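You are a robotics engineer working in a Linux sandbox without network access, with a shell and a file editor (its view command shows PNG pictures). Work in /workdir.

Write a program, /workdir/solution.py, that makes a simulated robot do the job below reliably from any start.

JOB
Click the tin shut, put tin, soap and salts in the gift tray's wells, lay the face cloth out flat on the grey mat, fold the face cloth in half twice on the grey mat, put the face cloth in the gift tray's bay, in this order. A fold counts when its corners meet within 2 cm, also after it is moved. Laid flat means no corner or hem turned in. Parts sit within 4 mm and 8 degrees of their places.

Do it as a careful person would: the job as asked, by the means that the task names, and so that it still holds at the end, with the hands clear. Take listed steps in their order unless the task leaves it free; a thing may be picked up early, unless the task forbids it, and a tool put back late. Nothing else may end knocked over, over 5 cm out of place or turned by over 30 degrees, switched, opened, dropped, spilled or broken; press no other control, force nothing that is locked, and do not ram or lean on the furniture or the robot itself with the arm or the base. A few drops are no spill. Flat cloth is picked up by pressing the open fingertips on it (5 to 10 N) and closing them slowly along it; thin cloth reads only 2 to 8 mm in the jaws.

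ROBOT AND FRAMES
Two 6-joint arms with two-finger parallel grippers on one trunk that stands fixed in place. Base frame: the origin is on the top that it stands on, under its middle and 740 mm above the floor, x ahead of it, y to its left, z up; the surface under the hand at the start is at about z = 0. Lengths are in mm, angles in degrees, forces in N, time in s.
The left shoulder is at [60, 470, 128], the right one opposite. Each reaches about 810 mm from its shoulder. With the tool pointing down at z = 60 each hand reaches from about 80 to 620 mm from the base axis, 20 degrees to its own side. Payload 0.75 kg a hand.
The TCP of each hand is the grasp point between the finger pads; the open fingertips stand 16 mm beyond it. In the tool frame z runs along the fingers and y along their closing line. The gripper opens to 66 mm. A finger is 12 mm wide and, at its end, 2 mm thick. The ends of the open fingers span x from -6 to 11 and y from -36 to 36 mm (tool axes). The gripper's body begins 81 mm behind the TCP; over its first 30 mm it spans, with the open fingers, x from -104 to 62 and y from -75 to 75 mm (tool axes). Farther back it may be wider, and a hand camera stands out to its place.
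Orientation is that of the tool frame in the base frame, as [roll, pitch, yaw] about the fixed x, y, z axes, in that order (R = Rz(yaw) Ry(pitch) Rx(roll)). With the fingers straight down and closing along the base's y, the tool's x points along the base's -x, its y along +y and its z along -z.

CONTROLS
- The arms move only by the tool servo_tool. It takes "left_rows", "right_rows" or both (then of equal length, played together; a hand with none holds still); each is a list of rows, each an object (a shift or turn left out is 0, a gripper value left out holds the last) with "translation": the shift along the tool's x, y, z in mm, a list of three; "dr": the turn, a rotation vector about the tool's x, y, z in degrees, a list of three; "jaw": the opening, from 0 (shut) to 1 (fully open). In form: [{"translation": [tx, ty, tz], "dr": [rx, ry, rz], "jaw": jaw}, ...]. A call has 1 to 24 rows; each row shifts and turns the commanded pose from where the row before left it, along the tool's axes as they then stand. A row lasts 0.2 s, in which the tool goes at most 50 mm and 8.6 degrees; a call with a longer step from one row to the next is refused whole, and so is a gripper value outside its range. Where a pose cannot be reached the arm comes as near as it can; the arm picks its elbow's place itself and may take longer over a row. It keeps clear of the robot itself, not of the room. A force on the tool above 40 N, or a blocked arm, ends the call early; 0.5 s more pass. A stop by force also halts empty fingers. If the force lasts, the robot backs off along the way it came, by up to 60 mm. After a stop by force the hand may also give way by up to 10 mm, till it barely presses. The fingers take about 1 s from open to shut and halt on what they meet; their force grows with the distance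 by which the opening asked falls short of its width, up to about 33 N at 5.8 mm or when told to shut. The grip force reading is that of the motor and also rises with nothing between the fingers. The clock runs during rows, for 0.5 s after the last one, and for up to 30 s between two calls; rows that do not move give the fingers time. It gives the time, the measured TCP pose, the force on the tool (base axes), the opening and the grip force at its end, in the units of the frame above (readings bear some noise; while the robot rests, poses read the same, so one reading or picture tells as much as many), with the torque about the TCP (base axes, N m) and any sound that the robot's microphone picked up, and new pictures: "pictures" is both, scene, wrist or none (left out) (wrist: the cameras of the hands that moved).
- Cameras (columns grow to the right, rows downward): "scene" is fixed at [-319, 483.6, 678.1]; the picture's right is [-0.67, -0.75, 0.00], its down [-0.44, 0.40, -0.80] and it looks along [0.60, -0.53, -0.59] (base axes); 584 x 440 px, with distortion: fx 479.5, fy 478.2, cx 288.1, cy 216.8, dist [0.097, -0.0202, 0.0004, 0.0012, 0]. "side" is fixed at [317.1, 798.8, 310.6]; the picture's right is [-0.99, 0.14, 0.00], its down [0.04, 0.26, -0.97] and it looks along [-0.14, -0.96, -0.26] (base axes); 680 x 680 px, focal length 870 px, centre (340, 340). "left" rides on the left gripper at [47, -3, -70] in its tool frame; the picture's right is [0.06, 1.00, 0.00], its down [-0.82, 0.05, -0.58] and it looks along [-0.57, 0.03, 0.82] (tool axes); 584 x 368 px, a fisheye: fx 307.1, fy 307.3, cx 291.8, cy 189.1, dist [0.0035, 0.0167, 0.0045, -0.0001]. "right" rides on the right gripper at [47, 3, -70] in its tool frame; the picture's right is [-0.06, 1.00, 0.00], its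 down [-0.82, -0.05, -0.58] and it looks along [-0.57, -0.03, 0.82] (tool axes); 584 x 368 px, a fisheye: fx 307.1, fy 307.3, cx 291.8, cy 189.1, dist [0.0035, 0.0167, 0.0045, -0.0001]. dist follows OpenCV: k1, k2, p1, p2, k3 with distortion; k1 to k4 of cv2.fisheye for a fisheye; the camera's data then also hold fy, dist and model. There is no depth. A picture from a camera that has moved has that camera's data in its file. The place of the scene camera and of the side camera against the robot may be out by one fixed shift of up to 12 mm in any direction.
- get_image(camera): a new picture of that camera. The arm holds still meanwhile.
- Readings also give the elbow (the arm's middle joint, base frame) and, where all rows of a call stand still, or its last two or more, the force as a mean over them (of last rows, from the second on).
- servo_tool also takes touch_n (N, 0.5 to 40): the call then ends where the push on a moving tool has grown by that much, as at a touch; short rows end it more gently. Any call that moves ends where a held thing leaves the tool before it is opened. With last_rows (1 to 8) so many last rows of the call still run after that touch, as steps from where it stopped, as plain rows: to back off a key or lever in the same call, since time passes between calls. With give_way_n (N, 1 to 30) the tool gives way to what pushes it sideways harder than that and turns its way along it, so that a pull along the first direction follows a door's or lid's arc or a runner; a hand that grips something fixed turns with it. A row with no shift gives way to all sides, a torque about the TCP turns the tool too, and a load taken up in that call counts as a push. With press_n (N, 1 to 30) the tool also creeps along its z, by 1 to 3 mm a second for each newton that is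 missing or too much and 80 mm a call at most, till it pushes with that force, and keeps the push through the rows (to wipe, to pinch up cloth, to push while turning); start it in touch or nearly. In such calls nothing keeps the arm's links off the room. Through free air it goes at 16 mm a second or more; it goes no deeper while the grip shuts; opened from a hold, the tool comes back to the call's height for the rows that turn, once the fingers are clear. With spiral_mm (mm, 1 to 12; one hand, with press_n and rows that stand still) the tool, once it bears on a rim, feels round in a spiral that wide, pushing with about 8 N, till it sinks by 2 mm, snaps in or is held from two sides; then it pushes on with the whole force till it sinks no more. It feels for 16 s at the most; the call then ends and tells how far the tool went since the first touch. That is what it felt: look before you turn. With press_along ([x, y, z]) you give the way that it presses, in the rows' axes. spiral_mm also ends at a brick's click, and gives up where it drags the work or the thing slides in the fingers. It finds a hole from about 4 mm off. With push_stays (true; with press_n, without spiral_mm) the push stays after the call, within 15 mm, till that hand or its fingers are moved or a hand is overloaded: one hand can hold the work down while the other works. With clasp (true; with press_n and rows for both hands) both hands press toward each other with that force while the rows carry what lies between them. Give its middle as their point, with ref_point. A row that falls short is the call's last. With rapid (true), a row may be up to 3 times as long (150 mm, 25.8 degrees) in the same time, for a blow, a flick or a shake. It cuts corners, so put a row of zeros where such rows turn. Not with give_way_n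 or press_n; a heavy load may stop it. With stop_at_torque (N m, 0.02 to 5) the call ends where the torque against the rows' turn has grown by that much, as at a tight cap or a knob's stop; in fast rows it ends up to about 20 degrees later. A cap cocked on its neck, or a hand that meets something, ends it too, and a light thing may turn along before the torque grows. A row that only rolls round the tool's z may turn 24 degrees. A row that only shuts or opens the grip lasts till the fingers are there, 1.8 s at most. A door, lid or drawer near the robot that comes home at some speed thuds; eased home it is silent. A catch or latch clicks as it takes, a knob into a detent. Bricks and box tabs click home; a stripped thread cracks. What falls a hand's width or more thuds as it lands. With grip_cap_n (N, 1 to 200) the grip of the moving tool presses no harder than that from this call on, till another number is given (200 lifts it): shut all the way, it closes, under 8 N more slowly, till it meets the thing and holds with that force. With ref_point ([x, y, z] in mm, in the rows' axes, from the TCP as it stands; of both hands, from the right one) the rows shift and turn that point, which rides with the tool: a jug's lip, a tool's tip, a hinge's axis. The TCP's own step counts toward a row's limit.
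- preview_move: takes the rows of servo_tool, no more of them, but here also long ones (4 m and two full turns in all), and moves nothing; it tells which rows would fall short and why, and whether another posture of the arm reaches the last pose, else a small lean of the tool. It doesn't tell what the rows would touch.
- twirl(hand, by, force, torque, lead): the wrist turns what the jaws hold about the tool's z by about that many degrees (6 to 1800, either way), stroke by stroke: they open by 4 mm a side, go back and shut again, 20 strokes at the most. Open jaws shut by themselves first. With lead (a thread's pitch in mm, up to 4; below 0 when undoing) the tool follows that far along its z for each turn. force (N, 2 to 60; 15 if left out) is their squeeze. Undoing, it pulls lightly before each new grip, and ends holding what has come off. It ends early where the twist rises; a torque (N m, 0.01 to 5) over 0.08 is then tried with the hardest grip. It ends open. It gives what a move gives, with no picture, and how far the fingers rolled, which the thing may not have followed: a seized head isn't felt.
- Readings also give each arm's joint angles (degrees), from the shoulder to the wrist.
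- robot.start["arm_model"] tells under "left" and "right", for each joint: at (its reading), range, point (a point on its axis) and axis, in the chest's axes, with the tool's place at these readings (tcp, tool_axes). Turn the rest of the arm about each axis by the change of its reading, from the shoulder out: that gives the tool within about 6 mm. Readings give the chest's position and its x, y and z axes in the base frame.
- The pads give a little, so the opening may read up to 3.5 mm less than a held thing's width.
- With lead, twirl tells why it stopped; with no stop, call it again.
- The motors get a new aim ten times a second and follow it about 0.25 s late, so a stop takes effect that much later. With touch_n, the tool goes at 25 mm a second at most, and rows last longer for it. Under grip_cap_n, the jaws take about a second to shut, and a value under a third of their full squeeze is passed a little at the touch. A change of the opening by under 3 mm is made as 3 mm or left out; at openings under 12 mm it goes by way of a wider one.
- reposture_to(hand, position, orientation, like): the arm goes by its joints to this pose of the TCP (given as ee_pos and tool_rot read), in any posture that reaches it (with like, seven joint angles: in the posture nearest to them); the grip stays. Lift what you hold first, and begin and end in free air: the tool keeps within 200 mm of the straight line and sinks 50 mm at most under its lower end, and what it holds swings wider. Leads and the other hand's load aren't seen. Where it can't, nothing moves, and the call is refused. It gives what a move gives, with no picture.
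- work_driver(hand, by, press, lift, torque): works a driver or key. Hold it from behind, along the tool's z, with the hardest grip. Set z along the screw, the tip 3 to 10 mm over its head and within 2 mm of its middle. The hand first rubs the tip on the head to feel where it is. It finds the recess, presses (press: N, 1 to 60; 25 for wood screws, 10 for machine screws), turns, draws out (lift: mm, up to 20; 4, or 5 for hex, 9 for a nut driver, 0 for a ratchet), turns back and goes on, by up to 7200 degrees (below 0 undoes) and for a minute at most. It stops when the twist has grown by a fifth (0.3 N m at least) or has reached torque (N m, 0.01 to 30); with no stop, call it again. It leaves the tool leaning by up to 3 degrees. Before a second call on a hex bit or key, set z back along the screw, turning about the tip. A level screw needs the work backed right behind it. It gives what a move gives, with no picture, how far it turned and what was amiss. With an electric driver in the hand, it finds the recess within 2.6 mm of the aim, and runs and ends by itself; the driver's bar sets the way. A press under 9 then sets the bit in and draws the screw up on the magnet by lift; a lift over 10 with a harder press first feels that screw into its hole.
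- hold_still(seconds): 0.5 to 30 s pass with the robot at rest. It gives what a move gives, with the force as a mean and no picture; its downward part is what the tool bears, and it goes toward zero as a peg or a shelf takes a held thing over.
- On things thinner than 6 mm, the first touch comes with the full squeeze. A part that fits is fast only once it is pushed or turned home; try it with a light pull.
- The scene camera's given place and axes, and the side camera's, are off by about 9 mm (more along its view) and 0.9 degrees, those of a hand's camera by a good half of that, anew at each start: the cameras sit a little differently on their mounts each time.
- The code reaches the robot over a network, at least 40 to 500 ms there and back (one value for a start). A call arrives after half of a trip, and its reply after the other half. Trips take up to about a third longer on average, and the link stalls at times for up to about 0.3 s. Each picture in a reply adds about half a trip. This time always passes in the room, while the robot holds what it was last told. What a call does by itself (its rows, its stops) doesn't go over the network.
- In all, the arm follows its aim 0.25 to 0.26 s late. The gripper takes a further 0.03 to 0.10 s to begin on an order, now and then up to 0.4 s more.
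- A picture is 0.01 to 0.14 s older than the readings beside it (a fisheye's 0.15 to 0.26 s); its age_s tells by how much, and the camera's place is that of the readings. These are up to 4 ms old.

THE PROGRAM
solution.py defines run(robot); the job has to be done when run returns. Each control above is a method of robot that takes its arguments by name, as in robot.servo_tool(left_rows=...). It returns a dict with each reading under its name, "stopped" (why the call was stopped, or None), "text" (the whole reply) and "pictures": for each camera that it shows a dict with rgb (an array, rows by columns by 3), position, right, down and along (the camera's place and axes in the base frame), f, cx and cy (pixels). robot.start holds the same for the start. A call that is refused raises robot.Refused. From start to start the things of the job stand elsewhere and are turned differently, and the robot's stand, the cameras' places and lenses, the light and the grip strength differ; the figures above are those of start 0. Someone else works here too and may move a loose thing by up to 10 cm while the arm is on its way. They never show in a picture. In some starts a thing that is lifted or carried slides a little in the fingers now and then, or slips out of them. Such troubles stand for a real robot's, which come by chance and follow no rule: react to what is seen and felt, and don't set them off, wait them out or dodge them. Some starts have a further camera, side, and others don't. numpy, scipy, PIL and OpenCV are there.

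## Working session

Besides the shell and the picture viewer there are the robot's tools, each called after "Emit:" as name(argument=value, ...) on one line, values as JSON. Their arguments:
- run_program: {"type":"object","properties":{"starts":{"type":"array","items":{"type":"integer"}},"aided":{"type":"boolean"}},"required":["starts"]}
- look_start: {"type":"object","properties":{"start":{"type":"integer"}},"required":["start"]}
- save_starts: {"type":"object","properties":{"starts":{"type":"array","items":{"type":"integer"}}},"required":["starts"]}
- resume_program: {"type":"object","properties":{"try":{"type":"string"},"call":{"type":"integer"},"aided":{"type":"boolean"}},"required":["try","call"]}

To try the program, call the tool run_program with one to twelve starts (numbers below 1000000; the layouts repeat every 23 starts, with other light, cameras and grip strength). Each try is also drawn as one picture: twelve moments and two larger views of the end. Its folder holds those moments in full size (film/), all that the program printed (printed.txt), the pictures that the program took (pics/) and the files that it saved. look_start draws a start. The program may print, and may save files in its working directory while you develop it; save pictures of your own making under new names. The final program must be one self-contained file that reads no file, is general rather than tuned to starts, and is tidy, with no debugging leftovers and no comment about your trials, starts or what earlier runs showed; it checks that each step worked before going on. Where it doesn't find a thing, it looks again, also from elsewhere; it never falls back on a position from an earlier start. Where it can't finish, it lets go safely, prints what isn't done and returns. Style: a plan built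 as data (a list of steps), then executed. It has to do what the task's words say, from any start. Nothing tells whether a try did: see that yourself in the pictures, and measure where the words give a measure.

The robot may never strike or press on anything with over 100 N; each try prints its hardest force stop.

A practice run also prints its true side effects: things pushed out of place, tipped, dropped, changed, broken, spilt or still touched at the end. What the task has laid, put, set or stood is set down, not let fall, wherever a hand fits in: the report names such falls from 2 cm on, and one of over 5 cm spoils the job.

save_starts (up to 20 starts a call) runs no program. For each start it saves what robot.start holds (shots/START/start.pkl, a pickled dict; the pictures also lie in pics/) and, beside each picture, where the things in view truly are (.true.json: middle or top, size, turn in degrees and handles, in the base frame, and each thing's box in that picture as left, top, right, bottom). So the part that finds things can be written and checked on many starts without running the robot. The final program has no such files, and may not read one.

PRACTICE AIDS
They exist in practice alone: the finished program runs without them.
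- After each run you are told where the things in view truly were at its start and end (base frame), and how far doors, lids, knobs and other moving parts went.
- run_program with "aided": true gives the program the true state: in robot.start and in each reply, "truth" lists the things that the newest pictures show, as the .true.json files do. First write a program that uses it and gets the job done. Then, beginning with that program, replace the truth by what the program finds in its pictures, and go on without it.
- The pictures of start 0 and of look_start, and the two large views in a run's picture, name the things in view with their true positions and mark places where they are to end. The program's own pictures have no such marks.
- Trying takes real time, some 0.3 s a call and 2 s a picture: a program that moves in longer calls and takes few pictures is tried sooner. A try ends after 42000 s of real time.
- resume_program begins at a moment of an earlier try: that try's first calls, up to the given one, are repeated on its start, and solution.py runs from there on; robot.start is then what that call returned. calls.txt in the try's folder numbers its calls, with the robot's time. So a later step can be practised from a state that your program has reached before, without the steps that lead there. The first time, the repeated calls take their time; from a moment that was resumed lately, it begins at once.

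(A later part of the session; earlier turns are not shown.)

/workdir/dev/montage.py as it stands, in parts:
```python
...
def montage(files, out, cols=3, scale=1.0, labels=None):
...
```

View /workdir/tmp/m1.png

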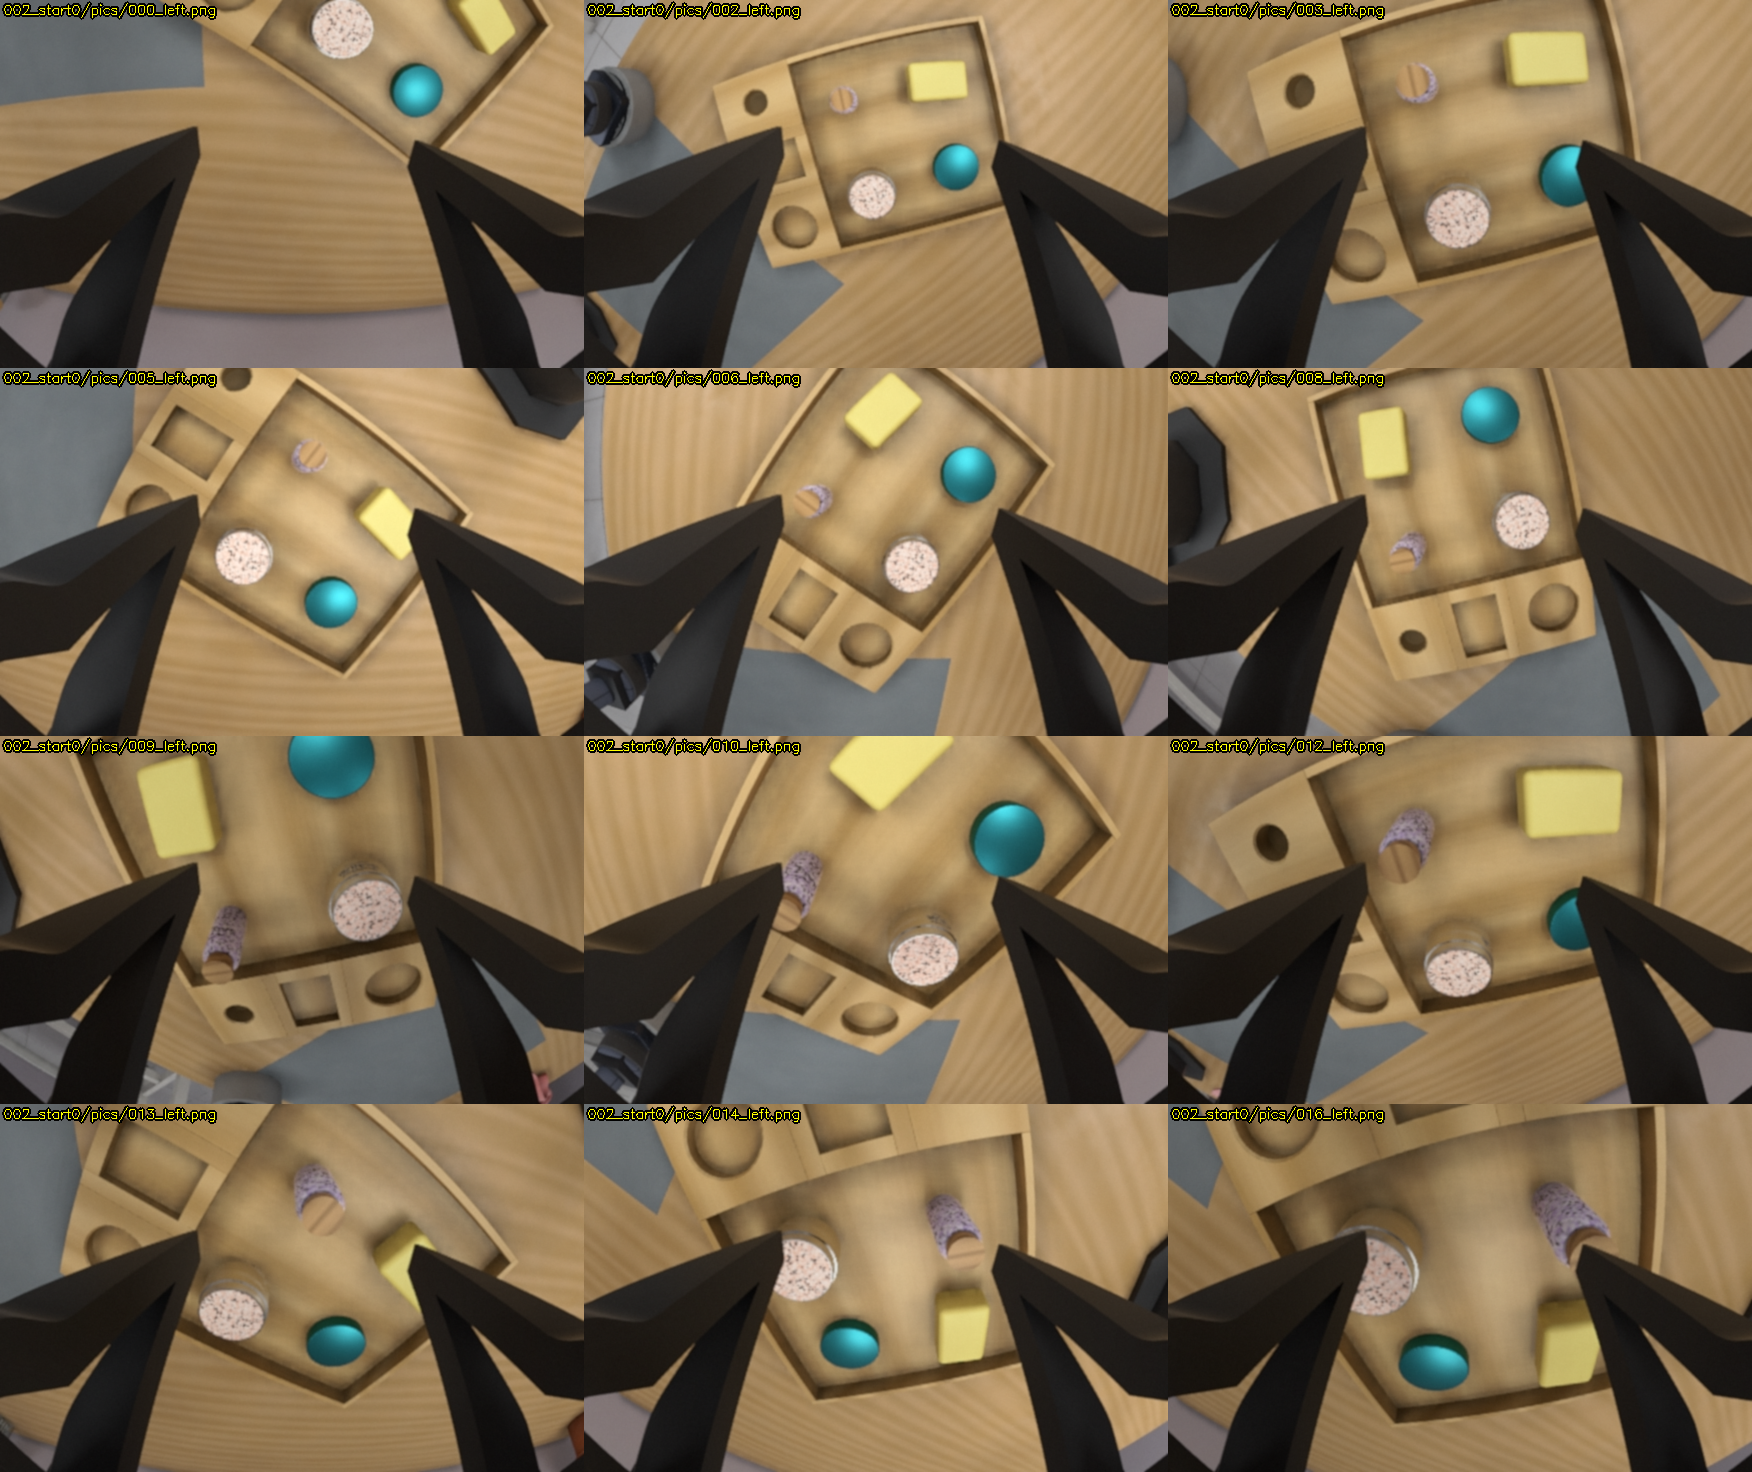

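```bash
cd /workdir; cat > dev/geo.py <<'E'
import numpy as np, cv2, pickle
from scipy.spatial.transform import Rotation as Rot
from scipy.ndimage import map_coordinates, gaussian_filter
from scipy.optimize import least_squares
def rpy(r): return Rot.from_euler('xyz', r, degrees=True).as_matrix()
def rv(v): return Rot.from_rotvec(np.radians(v)).as_matrix()
def H(p,R):
    T=np.eye(4); T[:3,:3]=R; T[:3,3]=p; return T
def inv(T): return H(-T[:3,:3].T@T[:3,3],T[:3,:3].T)
def app(T,P): return np.asarray(P,float)@T[:3,:3].T+T[:3,3]
def D(v): return H(v[:3],rv(v[3:]))
def logT(T): return np.r_[T[:3,3],np.degrees(Rot.from_matrix(T[:3,:3]).as_rotvec())]
class Cam:
    def __init__(s,pic):
        s.rgb=pic['rgb']; R=np.array([pic['right'],pic['down'],pic['along']],float).T
        s.T=H(pic['position'],Rot.from_matrix(R).as_matrix())
        s.f=np.array([pic['f'],pic.get('fy',pic['f'])]); s.c=np.array([pic['cx'],pic['cy']])
        s.k=np.array(pic.get('dist',[0]*5),float); s.fish=pic.get('model')=='fisheye'
    def proj_c(s,Q):
        if s.fish:
            r=np.hypot(Q[...,0],Q[...,1])+1e-9; th=np.arctan2(r,Q[...,2]); t2=th*th
            td=th*(1+t2*(s.k[0]+t2*(s.k[1]+t2*(s.k[2]+t2*s.k[3]))))
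            return Q[...,:2]*(td/r)[...,None]*s.f+s.c
        z=np.maximum(Q[...,2],1e-3); x=Q[...,0]/z; y=Q[...,1]/z; r2=np.minimum(x*x+y*y,2.0); k=s.k
        g=1+r2*(k[0]+r2*(k[1]+r2*k[4]))
        return np.stack([x*g+2*k[2]*x*y+k[3]*(r2+2*x*x),y*g+k[2]*(r2+2*y*y)+2*k[3]*x*y],-1)*s.f+s.c
    def proj(s,P,T=None): return s.proj_c(app(inv(s.T if T is None else T),P))
    def ray_c(s,uv):
        d=(np.asarray(uv,float)-s.c)/s.f
        if s.fish:
            td=np.hypot(d[...,0],d[...,1])+1e-9; th=td.copy()
            for _ in range(8):
                t2=th*th; th=td/(1+t2*(s.k[0]+t2*(s.k[1]+t2*(s.k[2]+t2*s.k[3]))))
            return np.concatenate([d*(np.sin(th)/td)[...,None],np.cos(th)[...,None]],-1)
        q=np.concatenate([d,np.ones(d.shape[:-1]+(1,))],-1)
        for _ in range(6): q[...,:2]+=(np.asarray(uv)-s.proj_c(q))/s.f
        return q/np.linalg.norm(q,axis=-1,keepdims=True)
    def hit(s,uv,z=0,T=None):
        T=s.T if T is None else T; r=s.ray_c(uv)@T[:3,:3].T
        return T[:3,3]+r*((z-T[2,3])/r[...,2])[...,None]
    def top(s,F,x0,x1,y0,y1,z=0,res=1.,T=None):
        X,Y=np.meshgrid(np.arange(x0,x1,res),np.arange(y1,y0,-res)); P=app(F,np.stack([X,Y,0*X+z],-1))
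        uv=s.proj(P,T).astype(np.float32); return cv2.remap(s.rgb,uv[...,0],uv[...,1],cv2.INTER_CUBIC)
def load(run): return pickle.load(open(run+'/log.pkl','rb'))
def save(name,rgb): cv2.imwrite(name,rgb[...,::-1])
E
cat > dev/t1.py <<'E'
import sys; sys.path.insert(0,'dev')
from geo import *; from montage import montage
L=load('runs/002_start0')
F=H([278,174,0],rv([0,0,147]))
ims=[]
for i in (2,3,4,5,6,7,10,11):
    o=L[i]['out']; c=Cam(o['pictures']['left'])
    Tt=H(o['left_ee_pos'],rpy(o['left_tool_rot'])); print(logT(inv(Tt)@c.T).round(2), o['pictures']['left']['age_s'])
    im=c.top(F,-140,140,-180,180,24,0.75).copy()
    cv2.rectangle(im,(int(36/.75),int(118/.75)),(int(244/.75),int(324/.75)),(255,0,0),1)
    ims.append(im[...,::-1])
montage(ims,'tmp/m1.png',4)
E
python3 dev/t1.py
```

```text
[ 47.19  -2.1  -70.02 -28.04 -26.44  83.69] 0.215
[ 46.94  -1.86 -70.31 -28.1  -26.41  83.78] 0.212
[ 46.43  -2.4  -70.3  -28.18 -26.41  83.78] 0.207
[ 47.43  -2.03 -69.98 -28.05 -26.37  83.73] 0.232
[ 48.17  -2.38 -69.46 -28.03 -26.42  83.78] 0.227
[ 48.39  -2.44 -69.79 -28.11 -26.48  83.7 ] 0.211
[ 46.53  -2.33 -69.93 -28.12 -26.46  83.74] 0.206
[ 46.11  -3.01 -69.86 -28.08 -26.48  83.67] 0.211
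```

View /workdir/tmp/m1.png

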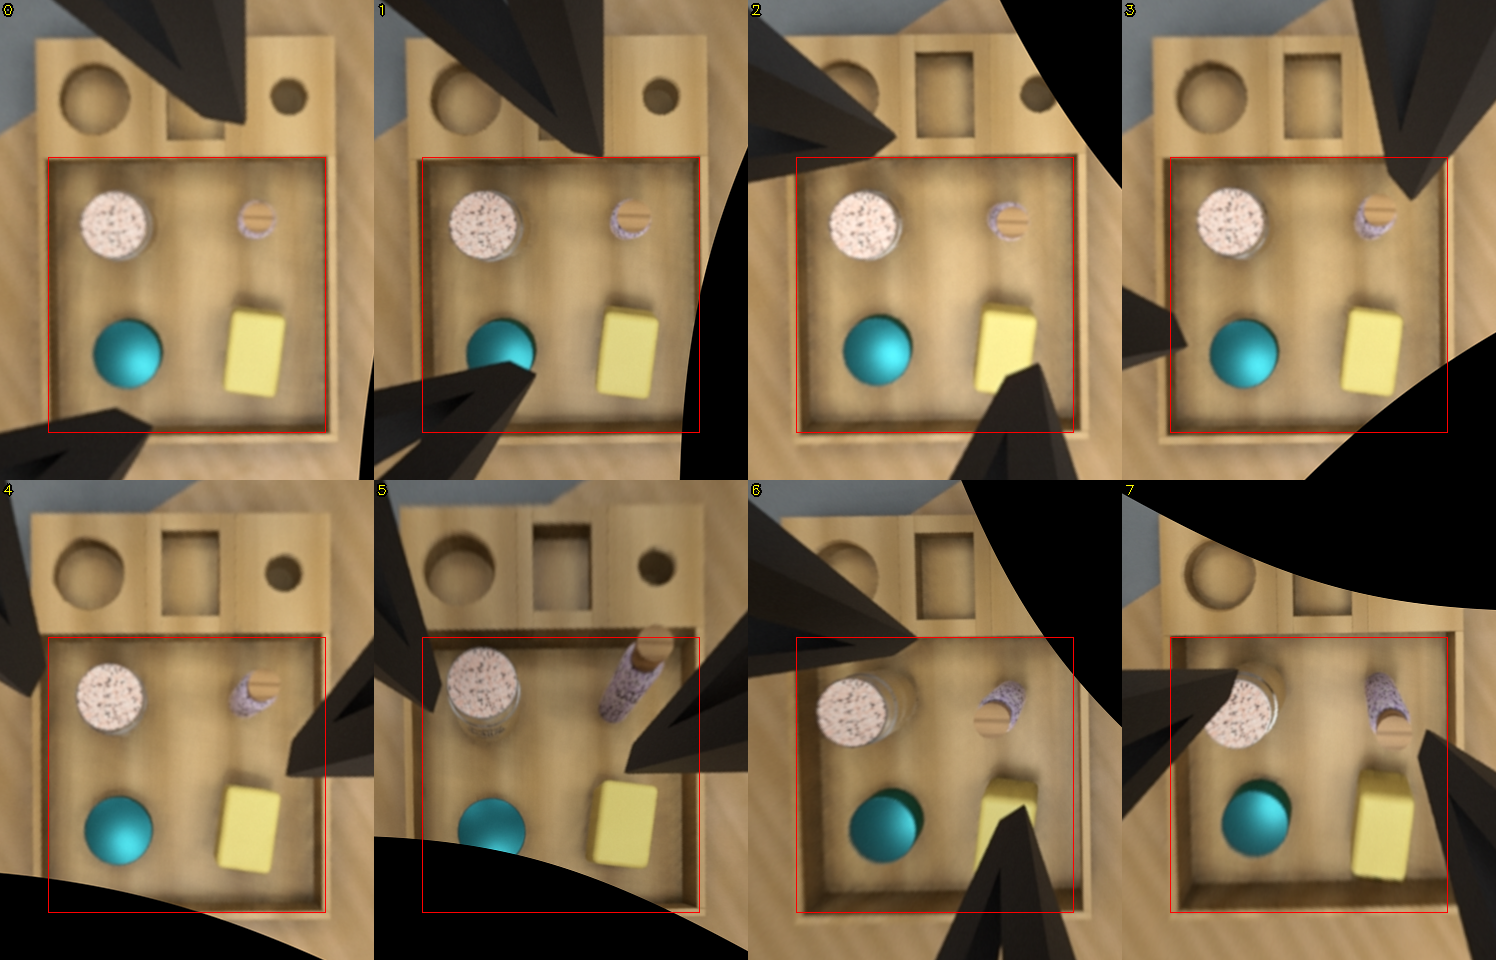

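```bash
cd /workdir; cat > dev/trayfit.py <<'E'
import sys; sys.path.insert(0,'dev')
from geo import *
G0=dict(bx=104.,by0=-144.,by1=62.,ox=110.,oy=150.,tx=-68.,ty=106.,tr=26.5,sx=2.,sy=106.,sw=21.5,sl=31.5,ux=76.,uy=106.,ur=14.)
def seg(a,b,n):
    a=np.array(a,float);b=np.array(b,float); t=(np.arange(n)+.5)/n; d=(b-a)/np.linalg.norm(b-a)
    return np.c_[a+(b-a)*t[:,None],np.tile([d[1],-d[0]],(n,1))]
def rect(x0,x1,y0,y1,nx,ny,m=4):
    return np.r_[seg((x0+m,y0),(x1-m,y0),nx),seg((x1,y0+m),(x1,y1-m),ny),seg((x1-m,y1),(x0+m,y1),nx),seg((x0,y1-m),(x0,y0+m),ny)]
def circ(x,y,r,n):
    a=np.arange(n)*2*np.pi/n; return np.c_[x+r*np.cos(a),y+r*np.sin(a),np.cos(a),np.sin(a)]
def model(g):
    out=rect(-g['ox'],g['ox'],-g['oy'],g['oy'],30,40)*[1,1,-1,-1]
    E=np.r_[rect(-g['bx'],g['bx'],g['by0'],g['by1'],40,40),circ(g['tx'],g['ty'],g['tr'],40),rect(g['sx']-g['sw'],g['sx']+g['sw'],g['sy']-g['sl'],g['sy']+g['sl'],10,14,3),circ(g['ux'],g['uy'],g['ur'],24),out]
    return np.c_[E[:,:2],np.full(len(E),24.)],np.c_[E[:,2:],np.zeros(len(E))]
def measure(c,gray,ok,T,P,N,rng):
    uv=c.proj(P,T); t=c.proj(P+np.cross([0,0,1],N)*.5,T)-uv; n=np.c_[t[:,1],-t[:,0]]; n/=np.linalg.norm(n,axis=1)[:,None]
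    n*=np.sign(((c.proj(P+N*.5,T)-uv)*n).sum(1))[:,None]; t=np.c_[-n[:,1],n[:,0]]
    s=np.arange(-rng-1,rng+1.01,.5)
    q=uv[:,None,None]+s[None,:,None,None]*n[:,None,None]+np.array([-1.5,0,1.5])[None,None,:,None]*t[:,None,None]
    v=map_coordinates(gray,[q[...,1],q[...,0]],order=1).mean(2); good=map_coordinates(ok,[q[:,:,1,1],q[:,:,1,0]],order=0).min(1)>0
    g=v[:,2:]-v[:,:-2]; k=g[:,1:-1].argmax(1)+1; i=np.arange(len(P))
    a,b,d=g[i,k-1],g[i,k],g[i,k+1]; good&=(b>=a)&(b>=d)&(b>1.5)
    off=s[1:-1][k]+.5*np.clip(.5*(a-d)/(a-2*b+d-1e-9),-1,1)
    return uv+off[:,None]*n,n,good*np.clip(b/8,0,1)
def prep(c):
    im=c.rgb.astype(np.float32); gray=gaussian_filter(im[...,:2].mean(2),0.7)
    sm=cv2.GaussianBlur(im,(0,0),1.2); dark=(sm.max(2)<62)&((sm[...,0]-sm[...,2])<22)
    dark=cv2.morphologyEx(dark.astype(np.uint8),cv2.MORPH_OPEN,np.ones((7,7)))
    ok=1-cv2.dilate(dark,np.ones((7,7))); ok[:2]=0;ok[-2:]=0;ok[:,:2]=0;ok[:,-2:]=0
    return gray,ok
def fit(c,T,g):
    gray,ok=prep(c); P,N=model(g)
    for rng,sc in ((12,4),(8,2),(5,1),(3,.5),(2,.4)):
        m,n,w=measure(c,gray,ok,T,P,N,rng)
        r=least_squares(lambda v:np.r_[w*((c.proj(P,T@D(v))-m)*n).sum(1),v/50],np.zeros(6),loss='cauchy',f_scale=sc)
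        T=T@D(r.x)
    return T,m,n,w,r.fun[:-6]
if __name__=='__main__':
    from montage import montage
    L=load('runs/002_start0'); F=H([278,174,0],rv([0,0,147])); g=dict(G0)
    cs=[Cam(L[i]['out']['pictures']['left']) for i in range(2,15)]; Ts=[inv(F)@c.T for c in cs]
    keys=[k for k in g if k not in('bx',)]
    for it in range(4):
        fs=[fit(c,T,g) for c,T in zip(cs,Ts)]; Ts=[f[0] for f in fs]
        def res(v):
            gg=dict(g); gg.update({k:g[k]+v[j] for j,k in enumerate(keys)}); P,N=model(gg); vv=v[len(keys):].reshape(-1,6)
            return np.concatenate([f[3]*((c.proj(P,f[0]@D(u))-f[1])*f[2]).sum(1) for c,f,u in zip(cs,fs,vv)]+[[10*(gg['by0']+gg['by1']+82)]])
        r=least_squares(res,np.zeros(len(keys)+6*len(cs)),loss='cauchy',f_scale=.5,max_nfev=12)
        g.update({k:g[k]+r.x[j] for j,k in enumerate(keys)}); print({k:round(float(v),2) for k,v in g.items()})
    ims=[]
    for c,T in zip(cs,Ts):
        T,m,n,w,r=fit(c,T,g); e=F@T; print((e[:3,3]-c.T[:3,3]).round(1),logT(e@inv(c.T))[3:].round(2),'cam frame',logT(inv(c.T)@e).round(2),(w>.3).sum(),np.median(abs(r[w>.3])).round(2))
        ims.append(c.top(np.eye(4),-120,120,50,160,24,0.4,T)[...,::-1])
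    montage(ims[:12],'tmp/m1.png',3)
E
python3 dev/trayfit.py
```

```text
{'bx': 104.0, 'by0': -144.05, 'by1': 62.0, 'ox': 109.99, 'oy': 150.07, 'tx': -67.06, 'ty': 105.56, 'tr': 25.92, 'sx': 6.87, 'sy': 105.96, 'sw': 21.48, 'sl': 31.39, 'ux': 76.04, 'uy': 105.39, 'ur': 13.19}
{'bx': 104.0, 'by0': -144.03, 'by1': 62.0, 'ox': 109.98, 'oy': 150.04, 'tx': -67.03, 'ty': 105.57, 'tr': 25.92, 'sx': 7.15, 'sy': 105.95, 'sw': 21.54, 'sl': 31.37, 'ux': 76.03, 'uy': 105.28, 'ur': 13.11}
{'bx': 104.0, 'by0': -144.03, 'by1': 62.0, 'ox': 109.98, 'oy': 150.04, 'tx': -67.02, 'ty': 105.57, 'tr': 25.92, 'sx': 7.15, 'sy': 105.95, 'sw': 21.54, 'sl': 31.36, 'ux': 76.03, 'uy': 105.28, 'ur': 13.11}
{'bx': 104.0, 'by0': -144.03, 'by1': 62.0, 'ox': 109.98, 'oy': 150.04, 'tx': -67.02, 'ty': 105.57, 'tr': 25.92, 'sx': 7.15, 'sy': 105.95, 'sw': 21.54, 'sl': 31.36, 'ux': 76.03, 'uy': 105.28, 'ur': 13.11}
[-2.3 -4.1 -4.4] [ 0.58 -0.51 -0.66] cam frame [-4.62  0.25  4.49  0.06  0.57  0.83] 337 0.07
[-2.3 -3.  -3.7] [ 0.65 -0.36 -0.85] cam frame [-3.79 -0.38  3.67  0.21  0.44  1.02] 247 0.08
[ 0.6 -3.9 -5.2] [ 0.84 -0.36 -0.88] cam frame [-4.03 -0.9   5.04 -0.42  0.58  1.05] 309 0.07
[-3.8 -1.7 -3.7] [ 0.62 -0.28 -0.56] cam frame [-4.    0.52  3.89  0.59  0.16  0.63] 297 0.08
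[-3.3  1.3 -4. ] [ 0.5  -0.13 -0.26] cam frame [-3.24  0.47  4.19  0.43 -0.33  0.18] 312 0.09
[-3.6  1.6 -3.4] [ 0.66 -0.27 -0.85] cam frame [-3.68 -0.64  3.59  0.64 -0.73  0.54] 261 0.11
[-3.4 -2.3 -4. ] [ 0.5  -0.35 -0.83] cam frame [-3.53 -0.56  4.46  0.48 -0.16  0.9 ] 255 0.1
[-0.3 -3.1 -4.3] [ 0.61 -0.4  -1.06] cam frame [-2.36 -0.73  4.69  0.17 -0.02  1.27] 220 0.12
[ 2.7 -3.4 -4.8] [ 0.93 -0.47 -0.94] cam frame [-3.55 -0.71  5.37 -0.51  0.19  1.29] 248 0.1
[ 4.4 -1.2 -5.1] [ 1.03 -0.29 -0.84] cam frame [-3.78 -0.98  5.56 -0.91 -0.03  1.01] 231 0.11
[ 4.9 -1.6 -4. ] [ 1.03 -0.21 -0.84] cam frame [-4.45 -0.35  4.77 -0.85  0.    1.04] 193 0.1
[-0.6 -3.6 -4.2] [ 0.51 -0.23 -0.85] cam frame [-2.85 -0.54  4.68  0.21 -0.06  0.99] 178 0.16
[ 1.1 -5.1 -3.3] [ 0.67 -0.55 -0.69] cam frame [-2.57 -0.17  5.58  0.12 -0.07  1.1 ] 289 0.11
```

View /workdir/tmp/m1.png

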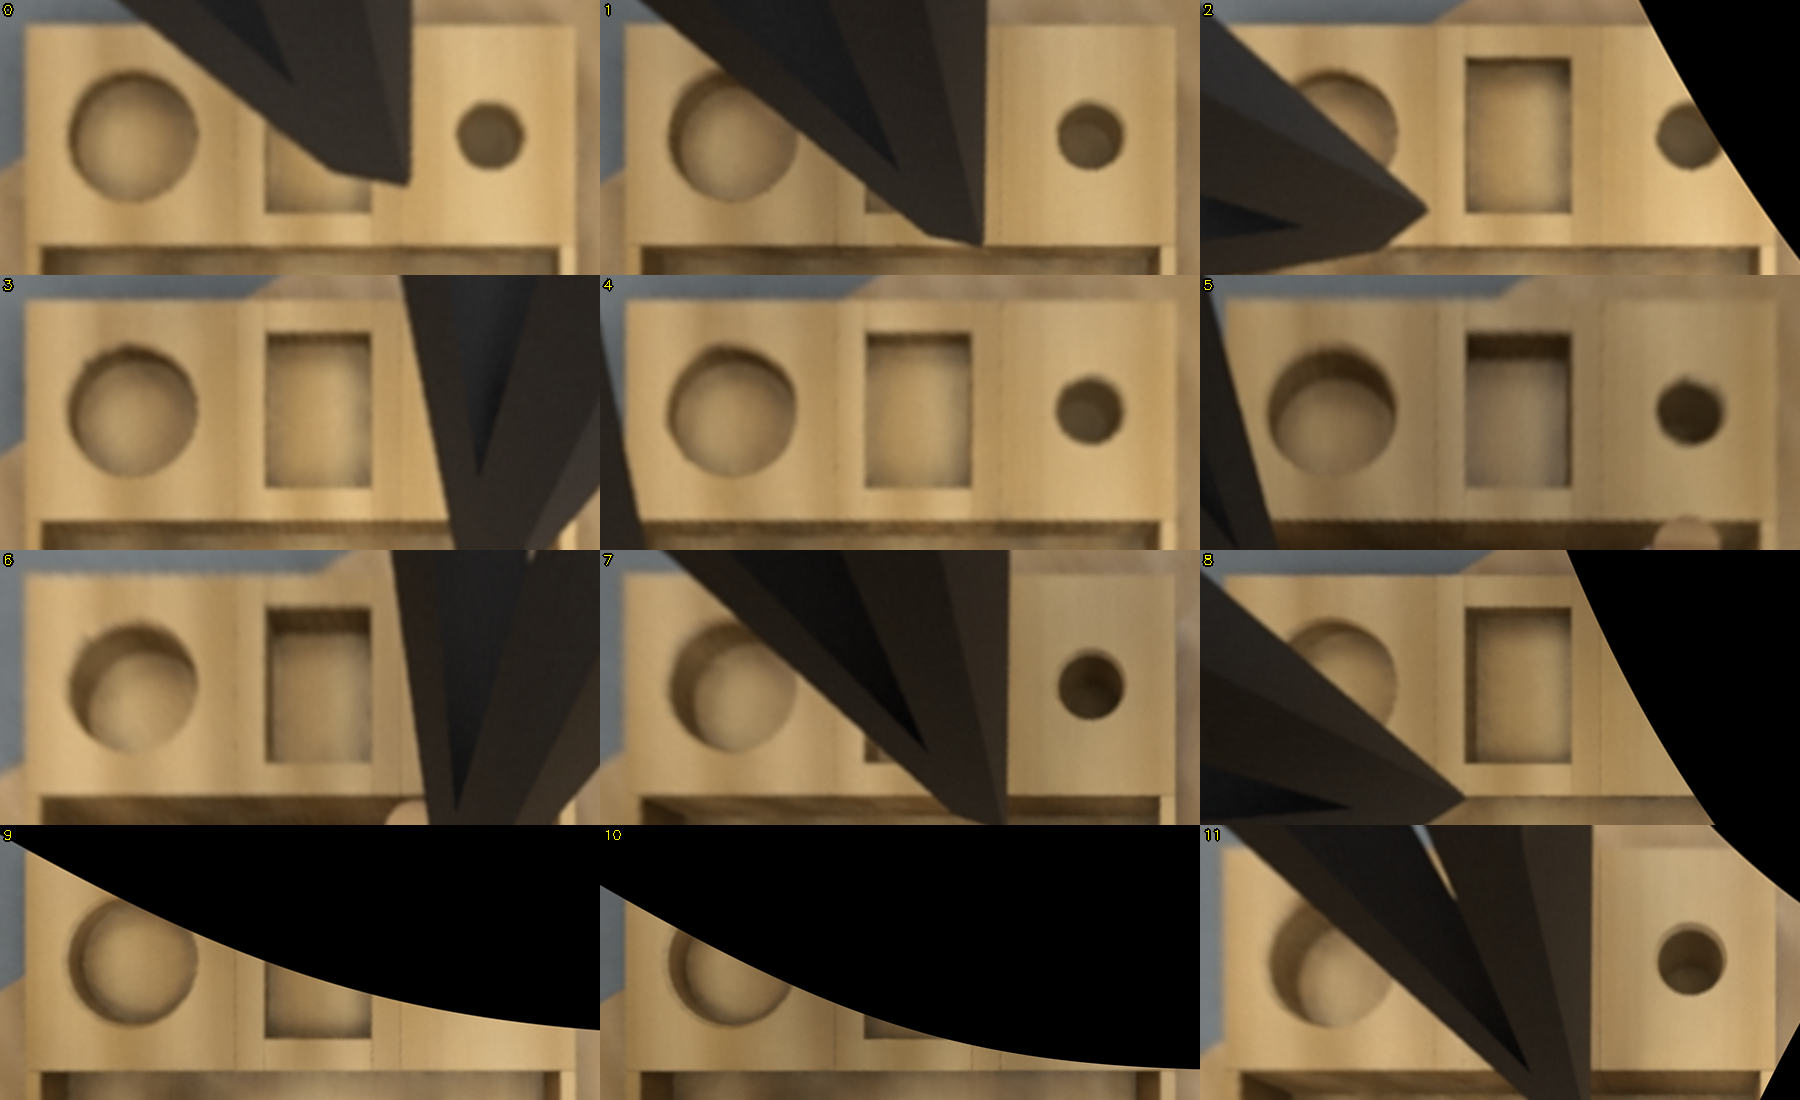

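```bash
cd /workdir; python3 - <<'E'
import sys; sys.path.insert(0,'dev')
from geo import *; from montage import montage
L=load('runs/002_start0')
c=Cam(L[1]['out']['pictures']['right'])
im=c.top(np.eye(4),130,430,-700,-380,3,0.5).copy()
for k,p in enumerate([[252.0, -615.0, 6.0], [335.0, -558.0, 3.0], [316.0, -409.0, 3.0], [188.0, -594.0, 5.0]]):
    cv2.circle(im,(int((p[0]-130)*2),int((-380-p[1])*2)),4,(0,0,255),-1); cv2.putText(im,str(k),(int((p[0]-130)*2)+5,int((-380-p[1])*2)),0,.6,(0,0,255),2)
a=cv2.resize(c.rgb,None,fx=1.5,fy=1.5)
montage([im[...,::-1],a[...,::-1],L[17]['out']['pictures']['right']['rgb'][...,::-1],L[21]['out']['pictures']['right']['rgb'][...,::-1]],'tmp/m1.png',2)
print(L[5]['out']['truth'][0], [t['name'] for t in L[5]['out']['truth']])
E
```

```text
{'name': 'scrub tin', 'centre': [314.0, 137.0, 23.0], 'size': [50.0, 50.0, 34.0], 'yaw': 147.0, 'tilt': 0, 'foot_top_z': [6.0, 40.0]} ['scrub tin', 'soap bar', 'bath salt tube', 'tin lid', 'face cloth', 'grey mat', "gift tray's bay", 'gift tray']
```

View /workdir/tmp/m1.png

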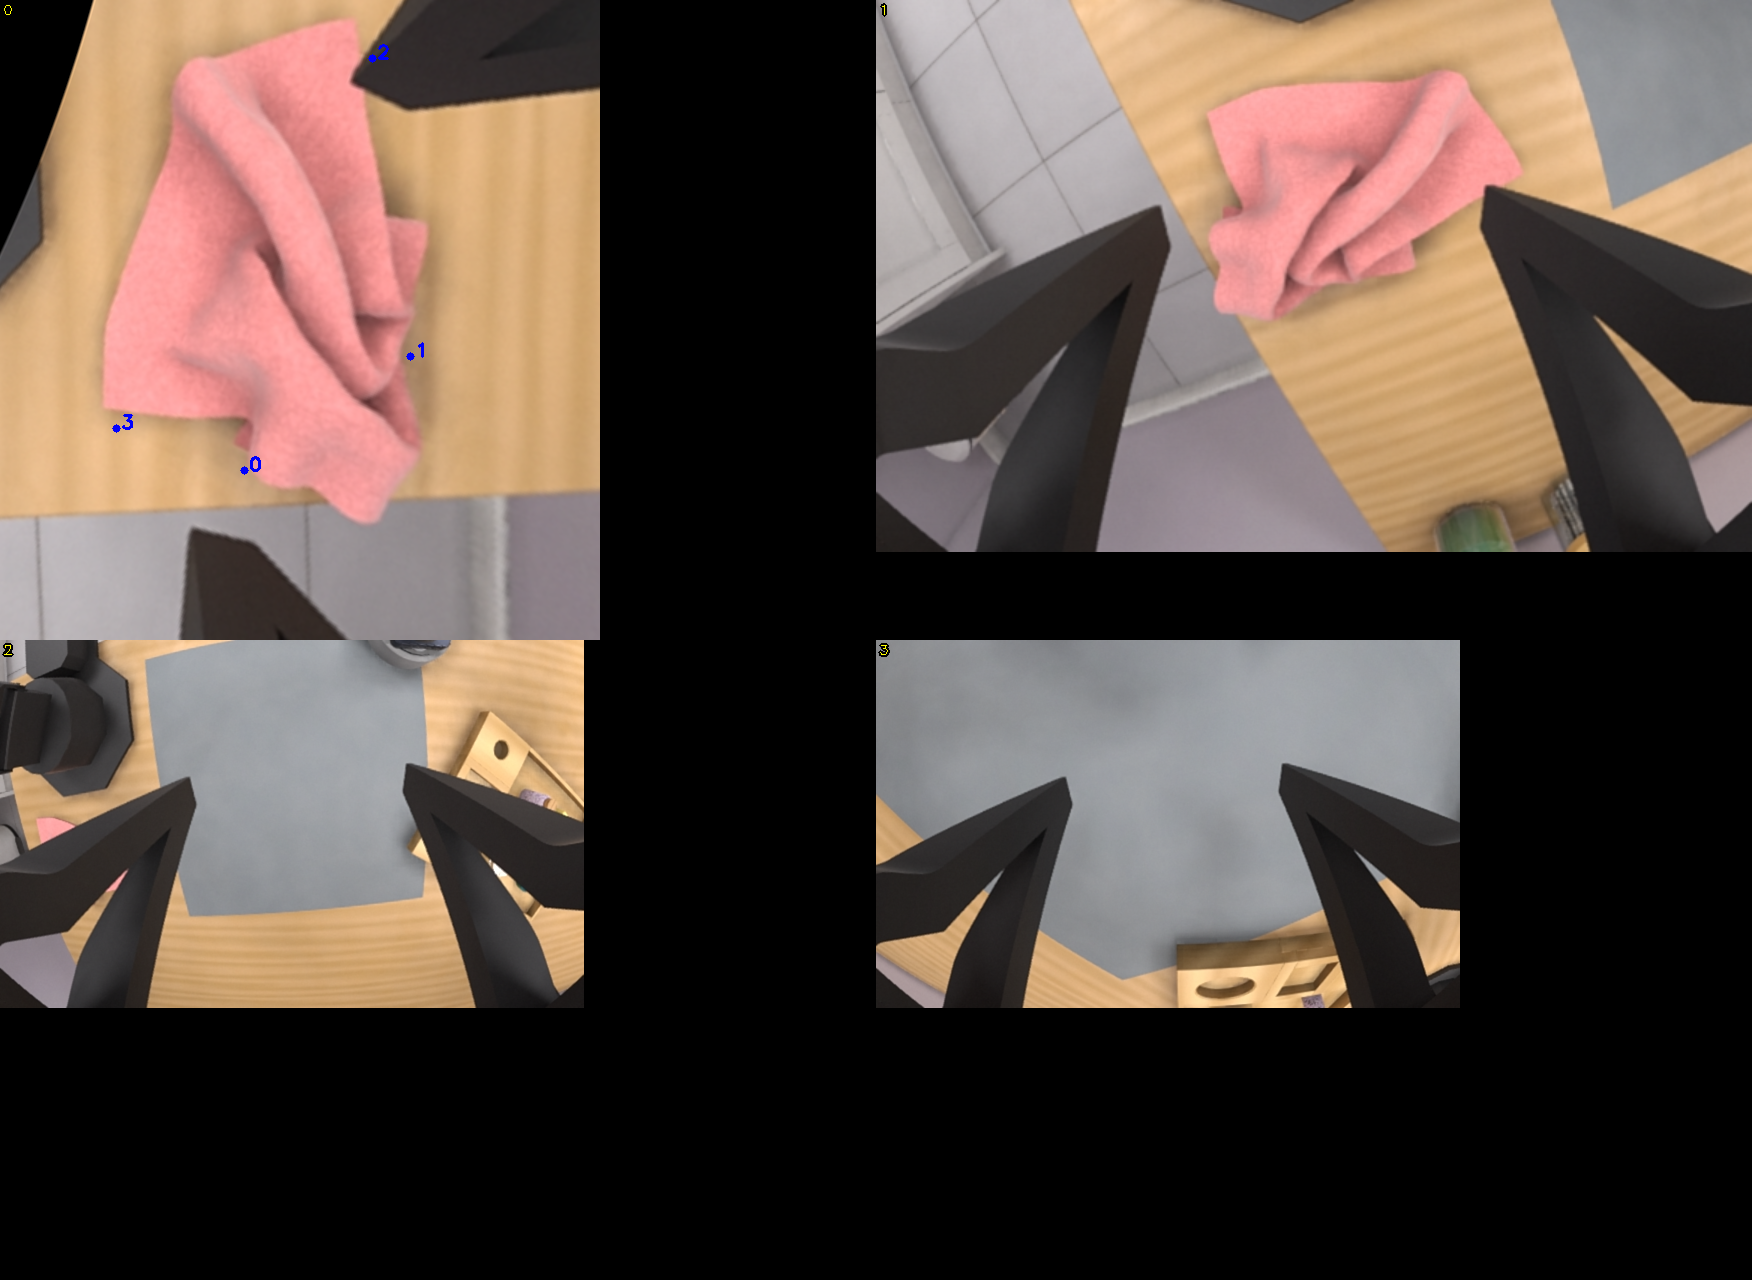

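```bash
cd /workdir; cat > dev/kin.py <<'E'
import sys; sys.path.insert(0,'dev')
from geo import *
J=[0,1,3,4,5,6]
class Kin:
    def __init__(s,m):
        s.at=np.array(m['at'])[J]; s.pt=np.array(m['point'])[J]+[0,0,128]; s.ax=np.array(m['axis'])[J]; s.ax/=np.linalg.norm(s.ax,axis=1)[:,None]
        s.T0=H(np.array(m['tcp'])+[0,0,128],Rot.from_matrix(np.array(m['tool_axes']).T).as_matrix()); s.rng=np.array(m['range'])[J]
    def fk(s,q,jac=False):
        T=np.eye(4); A=[];P=[]
        for a,p,d in zip(s.ax,s.pt,np.asarray(q)-s.at):
            A.append(T[:3,:3]@a);P.append(app(T,p)); R=rv(a*d); T=T@H(p-R@p,R)
        return (T@s.T0,np.array(A),np.array(P)) if jac else T@s.T0
E
cat > dev/matfit.py <<'E'
import sys; sys.path.insert(0,'dev')
from trayfit import *
from kin import *
def matmodel():
    E=rect(-190,190,-180,180,60,60); return np.c_[E[:,:2],np.zeros(len(E))],np.c_[E[:,2:],np.zeros(len(E))]
def matfit(c,T):
    gray,ok=prep(c); im=c.rgb.astype(np.float32); g=gaussian_filter((im[...,0]-im[...,2])/(im.sum(2)+20)*400,0.7); P,N=matmodel()
    for rng,sc in ((30,8),(15,4),(8,2),(4,1),(2,.4)):
        m,n,w=measure(c,g,ok,T,P,N,rng)
        r=least_squares(lambda v:np.r_[w*((c.proj(P,T@D(v))-m)*n).sum(1),v/np.array([20,20,20,5,5,5])],np.zeros(6),loss='cauchy',f_scale=sc)
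        T=T@D(r.x)
    return T,m,n,w,r.fun[:-6]
if __name__=='__main__':
    L=load('runs/002_start0'); np.set_printoptions(suppress=True,linewidth=150)
    for h,idx,F,f in (('left',range(2,15),H([278,174,0],rv([0,0,147])),None),('right',range(16,21),H([185,-160,0],np.eye(3)),1)):
        K=Kin(L[0]['out']['arm_model'][h]); data=[]
        g=dict(G0); g.update(tx=-67,ty=105.6,tr=25.9,sx=7.1,uy=105.3,ur=13.1)
        for i in idx:
            o=L[i]['out']; c=Cam(o['pictures'][h]); q=np.array(o[h+'_joint angles'])[J]; Tt=H(o[h+'_ee_pos'],rpy(o[h+'_tool_rot']))
            T,m,n,w,r=matfit(c,inv(F)@c.T) if f else fit(c,inv(F)@c.T,g)
            e=F@T; print(h,q,'fk-read',(K.fk(q)[:3,3]-Tt[:3,3]).round(1),'err',(e[:3,3]-c.T[:3,3]).round(1),logT(e@inv(c.T))[3:].round(2),(w>.3).sum(),np.median(abs(r[w>.3])).round(2))
            data.append((q,c.T,e))
        def res(v,show=False):
            out=[]
            for q,Tc,e in data:
                P=K.fk(q+v[:6])@inv(K.fk(q))@Tc@D(v[6:12]); E=D([v[12],v[13],0,0,0,v[14]])@e
                out.append(np.r_[E[:3,3]-P[:3,3],logT(E@inv(P))[3:]*5])
            if show: print((np.array(out)/[1,1,1,5,5,5]).round(2))
            return np.r_[np.ravel(out),v[:6]/3,v[6:9]/5,v[9:12]/.5,v[12:15]/.7]
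        r=least_squares(res,np.zeros(15)); print(r.x.round(2)); res(r.x,True)
E
python3 dev/matfit.py
```

```text
left [ 53.3  12.3  70.1   1.3 117.7   4. ] fk-read [-0.2 -0.1  0.2] err [-2.4 -4.  -4.4] [ 0.57 -0.53 -0.65] 337 0.08
left [ 53.1  13.3  85.7   1.1 100.1   3.2] fk-read [0.2 0.  0.1] err [-2.3 -3.  -3.7] [ 0.64 -0.37 -0.86] 247 0.08
left [ 47.6   9.   84.3  14.9 101.   47.9] fk-read [-0.3  0.1 -0.3] err [ 0.8 -3.9 -5.2] [ 0.84 -0.32 -0.87] 309 0.08
left [ 57.9  10.9  81.5 -10.8 105.  -33.1] fk-read [0.1 0.5 0.1] err [-3.5 -1.8 -3.7] [ 0.63 -0.22 -0.56] 297 0.09
left [ 61.8   3.6  90.9 -19.6  90.4 -77.5] fk-read [-0.2  0.4 -0. ] err [-3.3  1.3 -4. ] [ 0.5  -0.12 -0.25] 311 0.09
left [ 44.9   3.9 102.5  -0.2  72.7 -94.8] fk-read [-0.   0.2 -0.6] err [-3.5  1.6 -3.4] [ 0.67 -0.26 -0.85] 261 0.12
left [ 47.8  -3.3 112.4   0.   71.1 -42.5] fk-read [ 0.2 -0.1 -0.2] err [-3.2 -2.3 -3.9] [ 0.51 -0.31 -0.84] 255 0.11
left [ 54.2  -5.5 115.3   0.   70.4   3.9] fk-read [-0.4 -0.  -0.6] err [-0.3 -3.1 -4.3] [ 0.61 -0.41 -1.05] 220 0.13
left [ 61.3  -2.2 110.6  -0.1  71.2  61.1] fk-read [-0.2  0.2  0. ] err [ 2.8 -3.4 -4.7] [ 0.93 -0.43 -0.93] 248 0.1
left [ 62.2   4.9 101.6  -0.2  73.  101.7] fk-read [0.5 0.3 0.1] err [ 4.4 -1.2 -5.1] [ 1.03 -0.28 -0.84] 230 0.1
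left [ 59.    7.1 107.   -0.1  65.   98.7] fk-read [ 0.1 -0.2 -0.1] err [ 4.9 -1.6 -4. ] [ 1.02 -0.22 -0.85] 193 0.1
left [ 54.2   1.9 115.6  -0.2  63.    4. ] fk-read [ 0.   0.3 -0.5] err [-0.6 -3.6 -4.2] [ 0.5  -0.23 -0.85] 179 0.17
left [ 57.6 -30.9 140.3  -3.5  50.9   9.1] fk-read [-0.1  0.3 -0.1] err [ 1.1 -5.1 -3.3] [ 0.66 -0.56 -0.69] 289 0.12
[ 0.17  0.03 -0.03 -0.62  0.5  -0.22 -4.33 -0.6   4.73 -0.21  0.09  0.11 -0.02  0.03  0.21]
[[-0.26 -0.55 -0.19 -0.08 -0.17 -0.05]
 [-0.34  0.4   0.48 -0.   -0.01 -0.08]
 [-0.07 -0.01 -0.04  0.04 -0.   -0.03]
 [-0.   -0.56  0.06  0.09  0.09  0.04]
 [-0.56 -0.77 -0.33 -0.04  0.09  0.3 ]
 [ 0.23  0.74  0.46  0.13 -0.25 -0.03]
 [-0.17  0.09 -0.28 -0.04 -0.07  0.  ]
 [ 0.28  0.87 -0.37 -0.08  0.02 -0.2 ]
 [-0.11 -0.03 -0.19  0.07  0.04 -0.1 ]
 [-0.07  0.01 -0.28  0.07  0.07 -0.03]
 [ 0.48 -0.33  0.71  0.06  0.07  0.04]
 [ 0.18  0.5  -0.22 -0.16  0.16  0.08]
 [ 0.44 -0.4  -0.19 -0.07 -0.02  0.06]]
right [ 67.3   5.   69.4   2.8 125.4   8.9] fk-read [-0.1 -0.2  0. ] err [-8.   5.2 -7.7] [ 1.41 -2.29 -2.18] 147 0.1
right [ 62.2   0.9  75.2  18.7 113.   68. ] fk-read [ 0.3  0.3 -0.1] err [-6.   4.2 -5.9] [ 0.79 -1.77 -2.45] 145 0.06
right [ 72.2   4.2  71.4 -14.  120.5 -42.9] fk-read [ 0.   0.2 -0.5] err [-7.   6.4 -5.2] [ 1.78 -1.92 -1.48] 126 0.04
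right [ 71.6 -23.7 114.1  -0.4  89.8  11.7] fk-read [-0.1  0.4  0.4] err [-4.1  5.5 -5.6] [ 2.05 -1.58 -1.56] 133 0.08
right [ 67.1   3.9  84.5   2.3 111.3   7.6] fk-read [-0.5 -0.3 -0.1] err [-8.2  3.5 -8.8] [ 1.72 -2.66 -1.9 ] 129 0.09
[ 1.65 -0.03  0.31 -1.08 -2.26  2.48 -1.68  0.44  3.29 -0.28  0.26  0.29  0.11  0.01  0.79]
[[-0.78  0.09 -0.19 -0.08  0.   -0.12]
 [ 0.79 -0.24  0.97  0.04  0.19  0.18]
 [ 0.52  0.96  0.5  -0.19  0.19 -0.09]
 [ 0.42  0.21 -0.01  0.   -0.11  0.09]
 [-1.17 -1.04 -1.28  0.25 -0.31 -0.12]]
```

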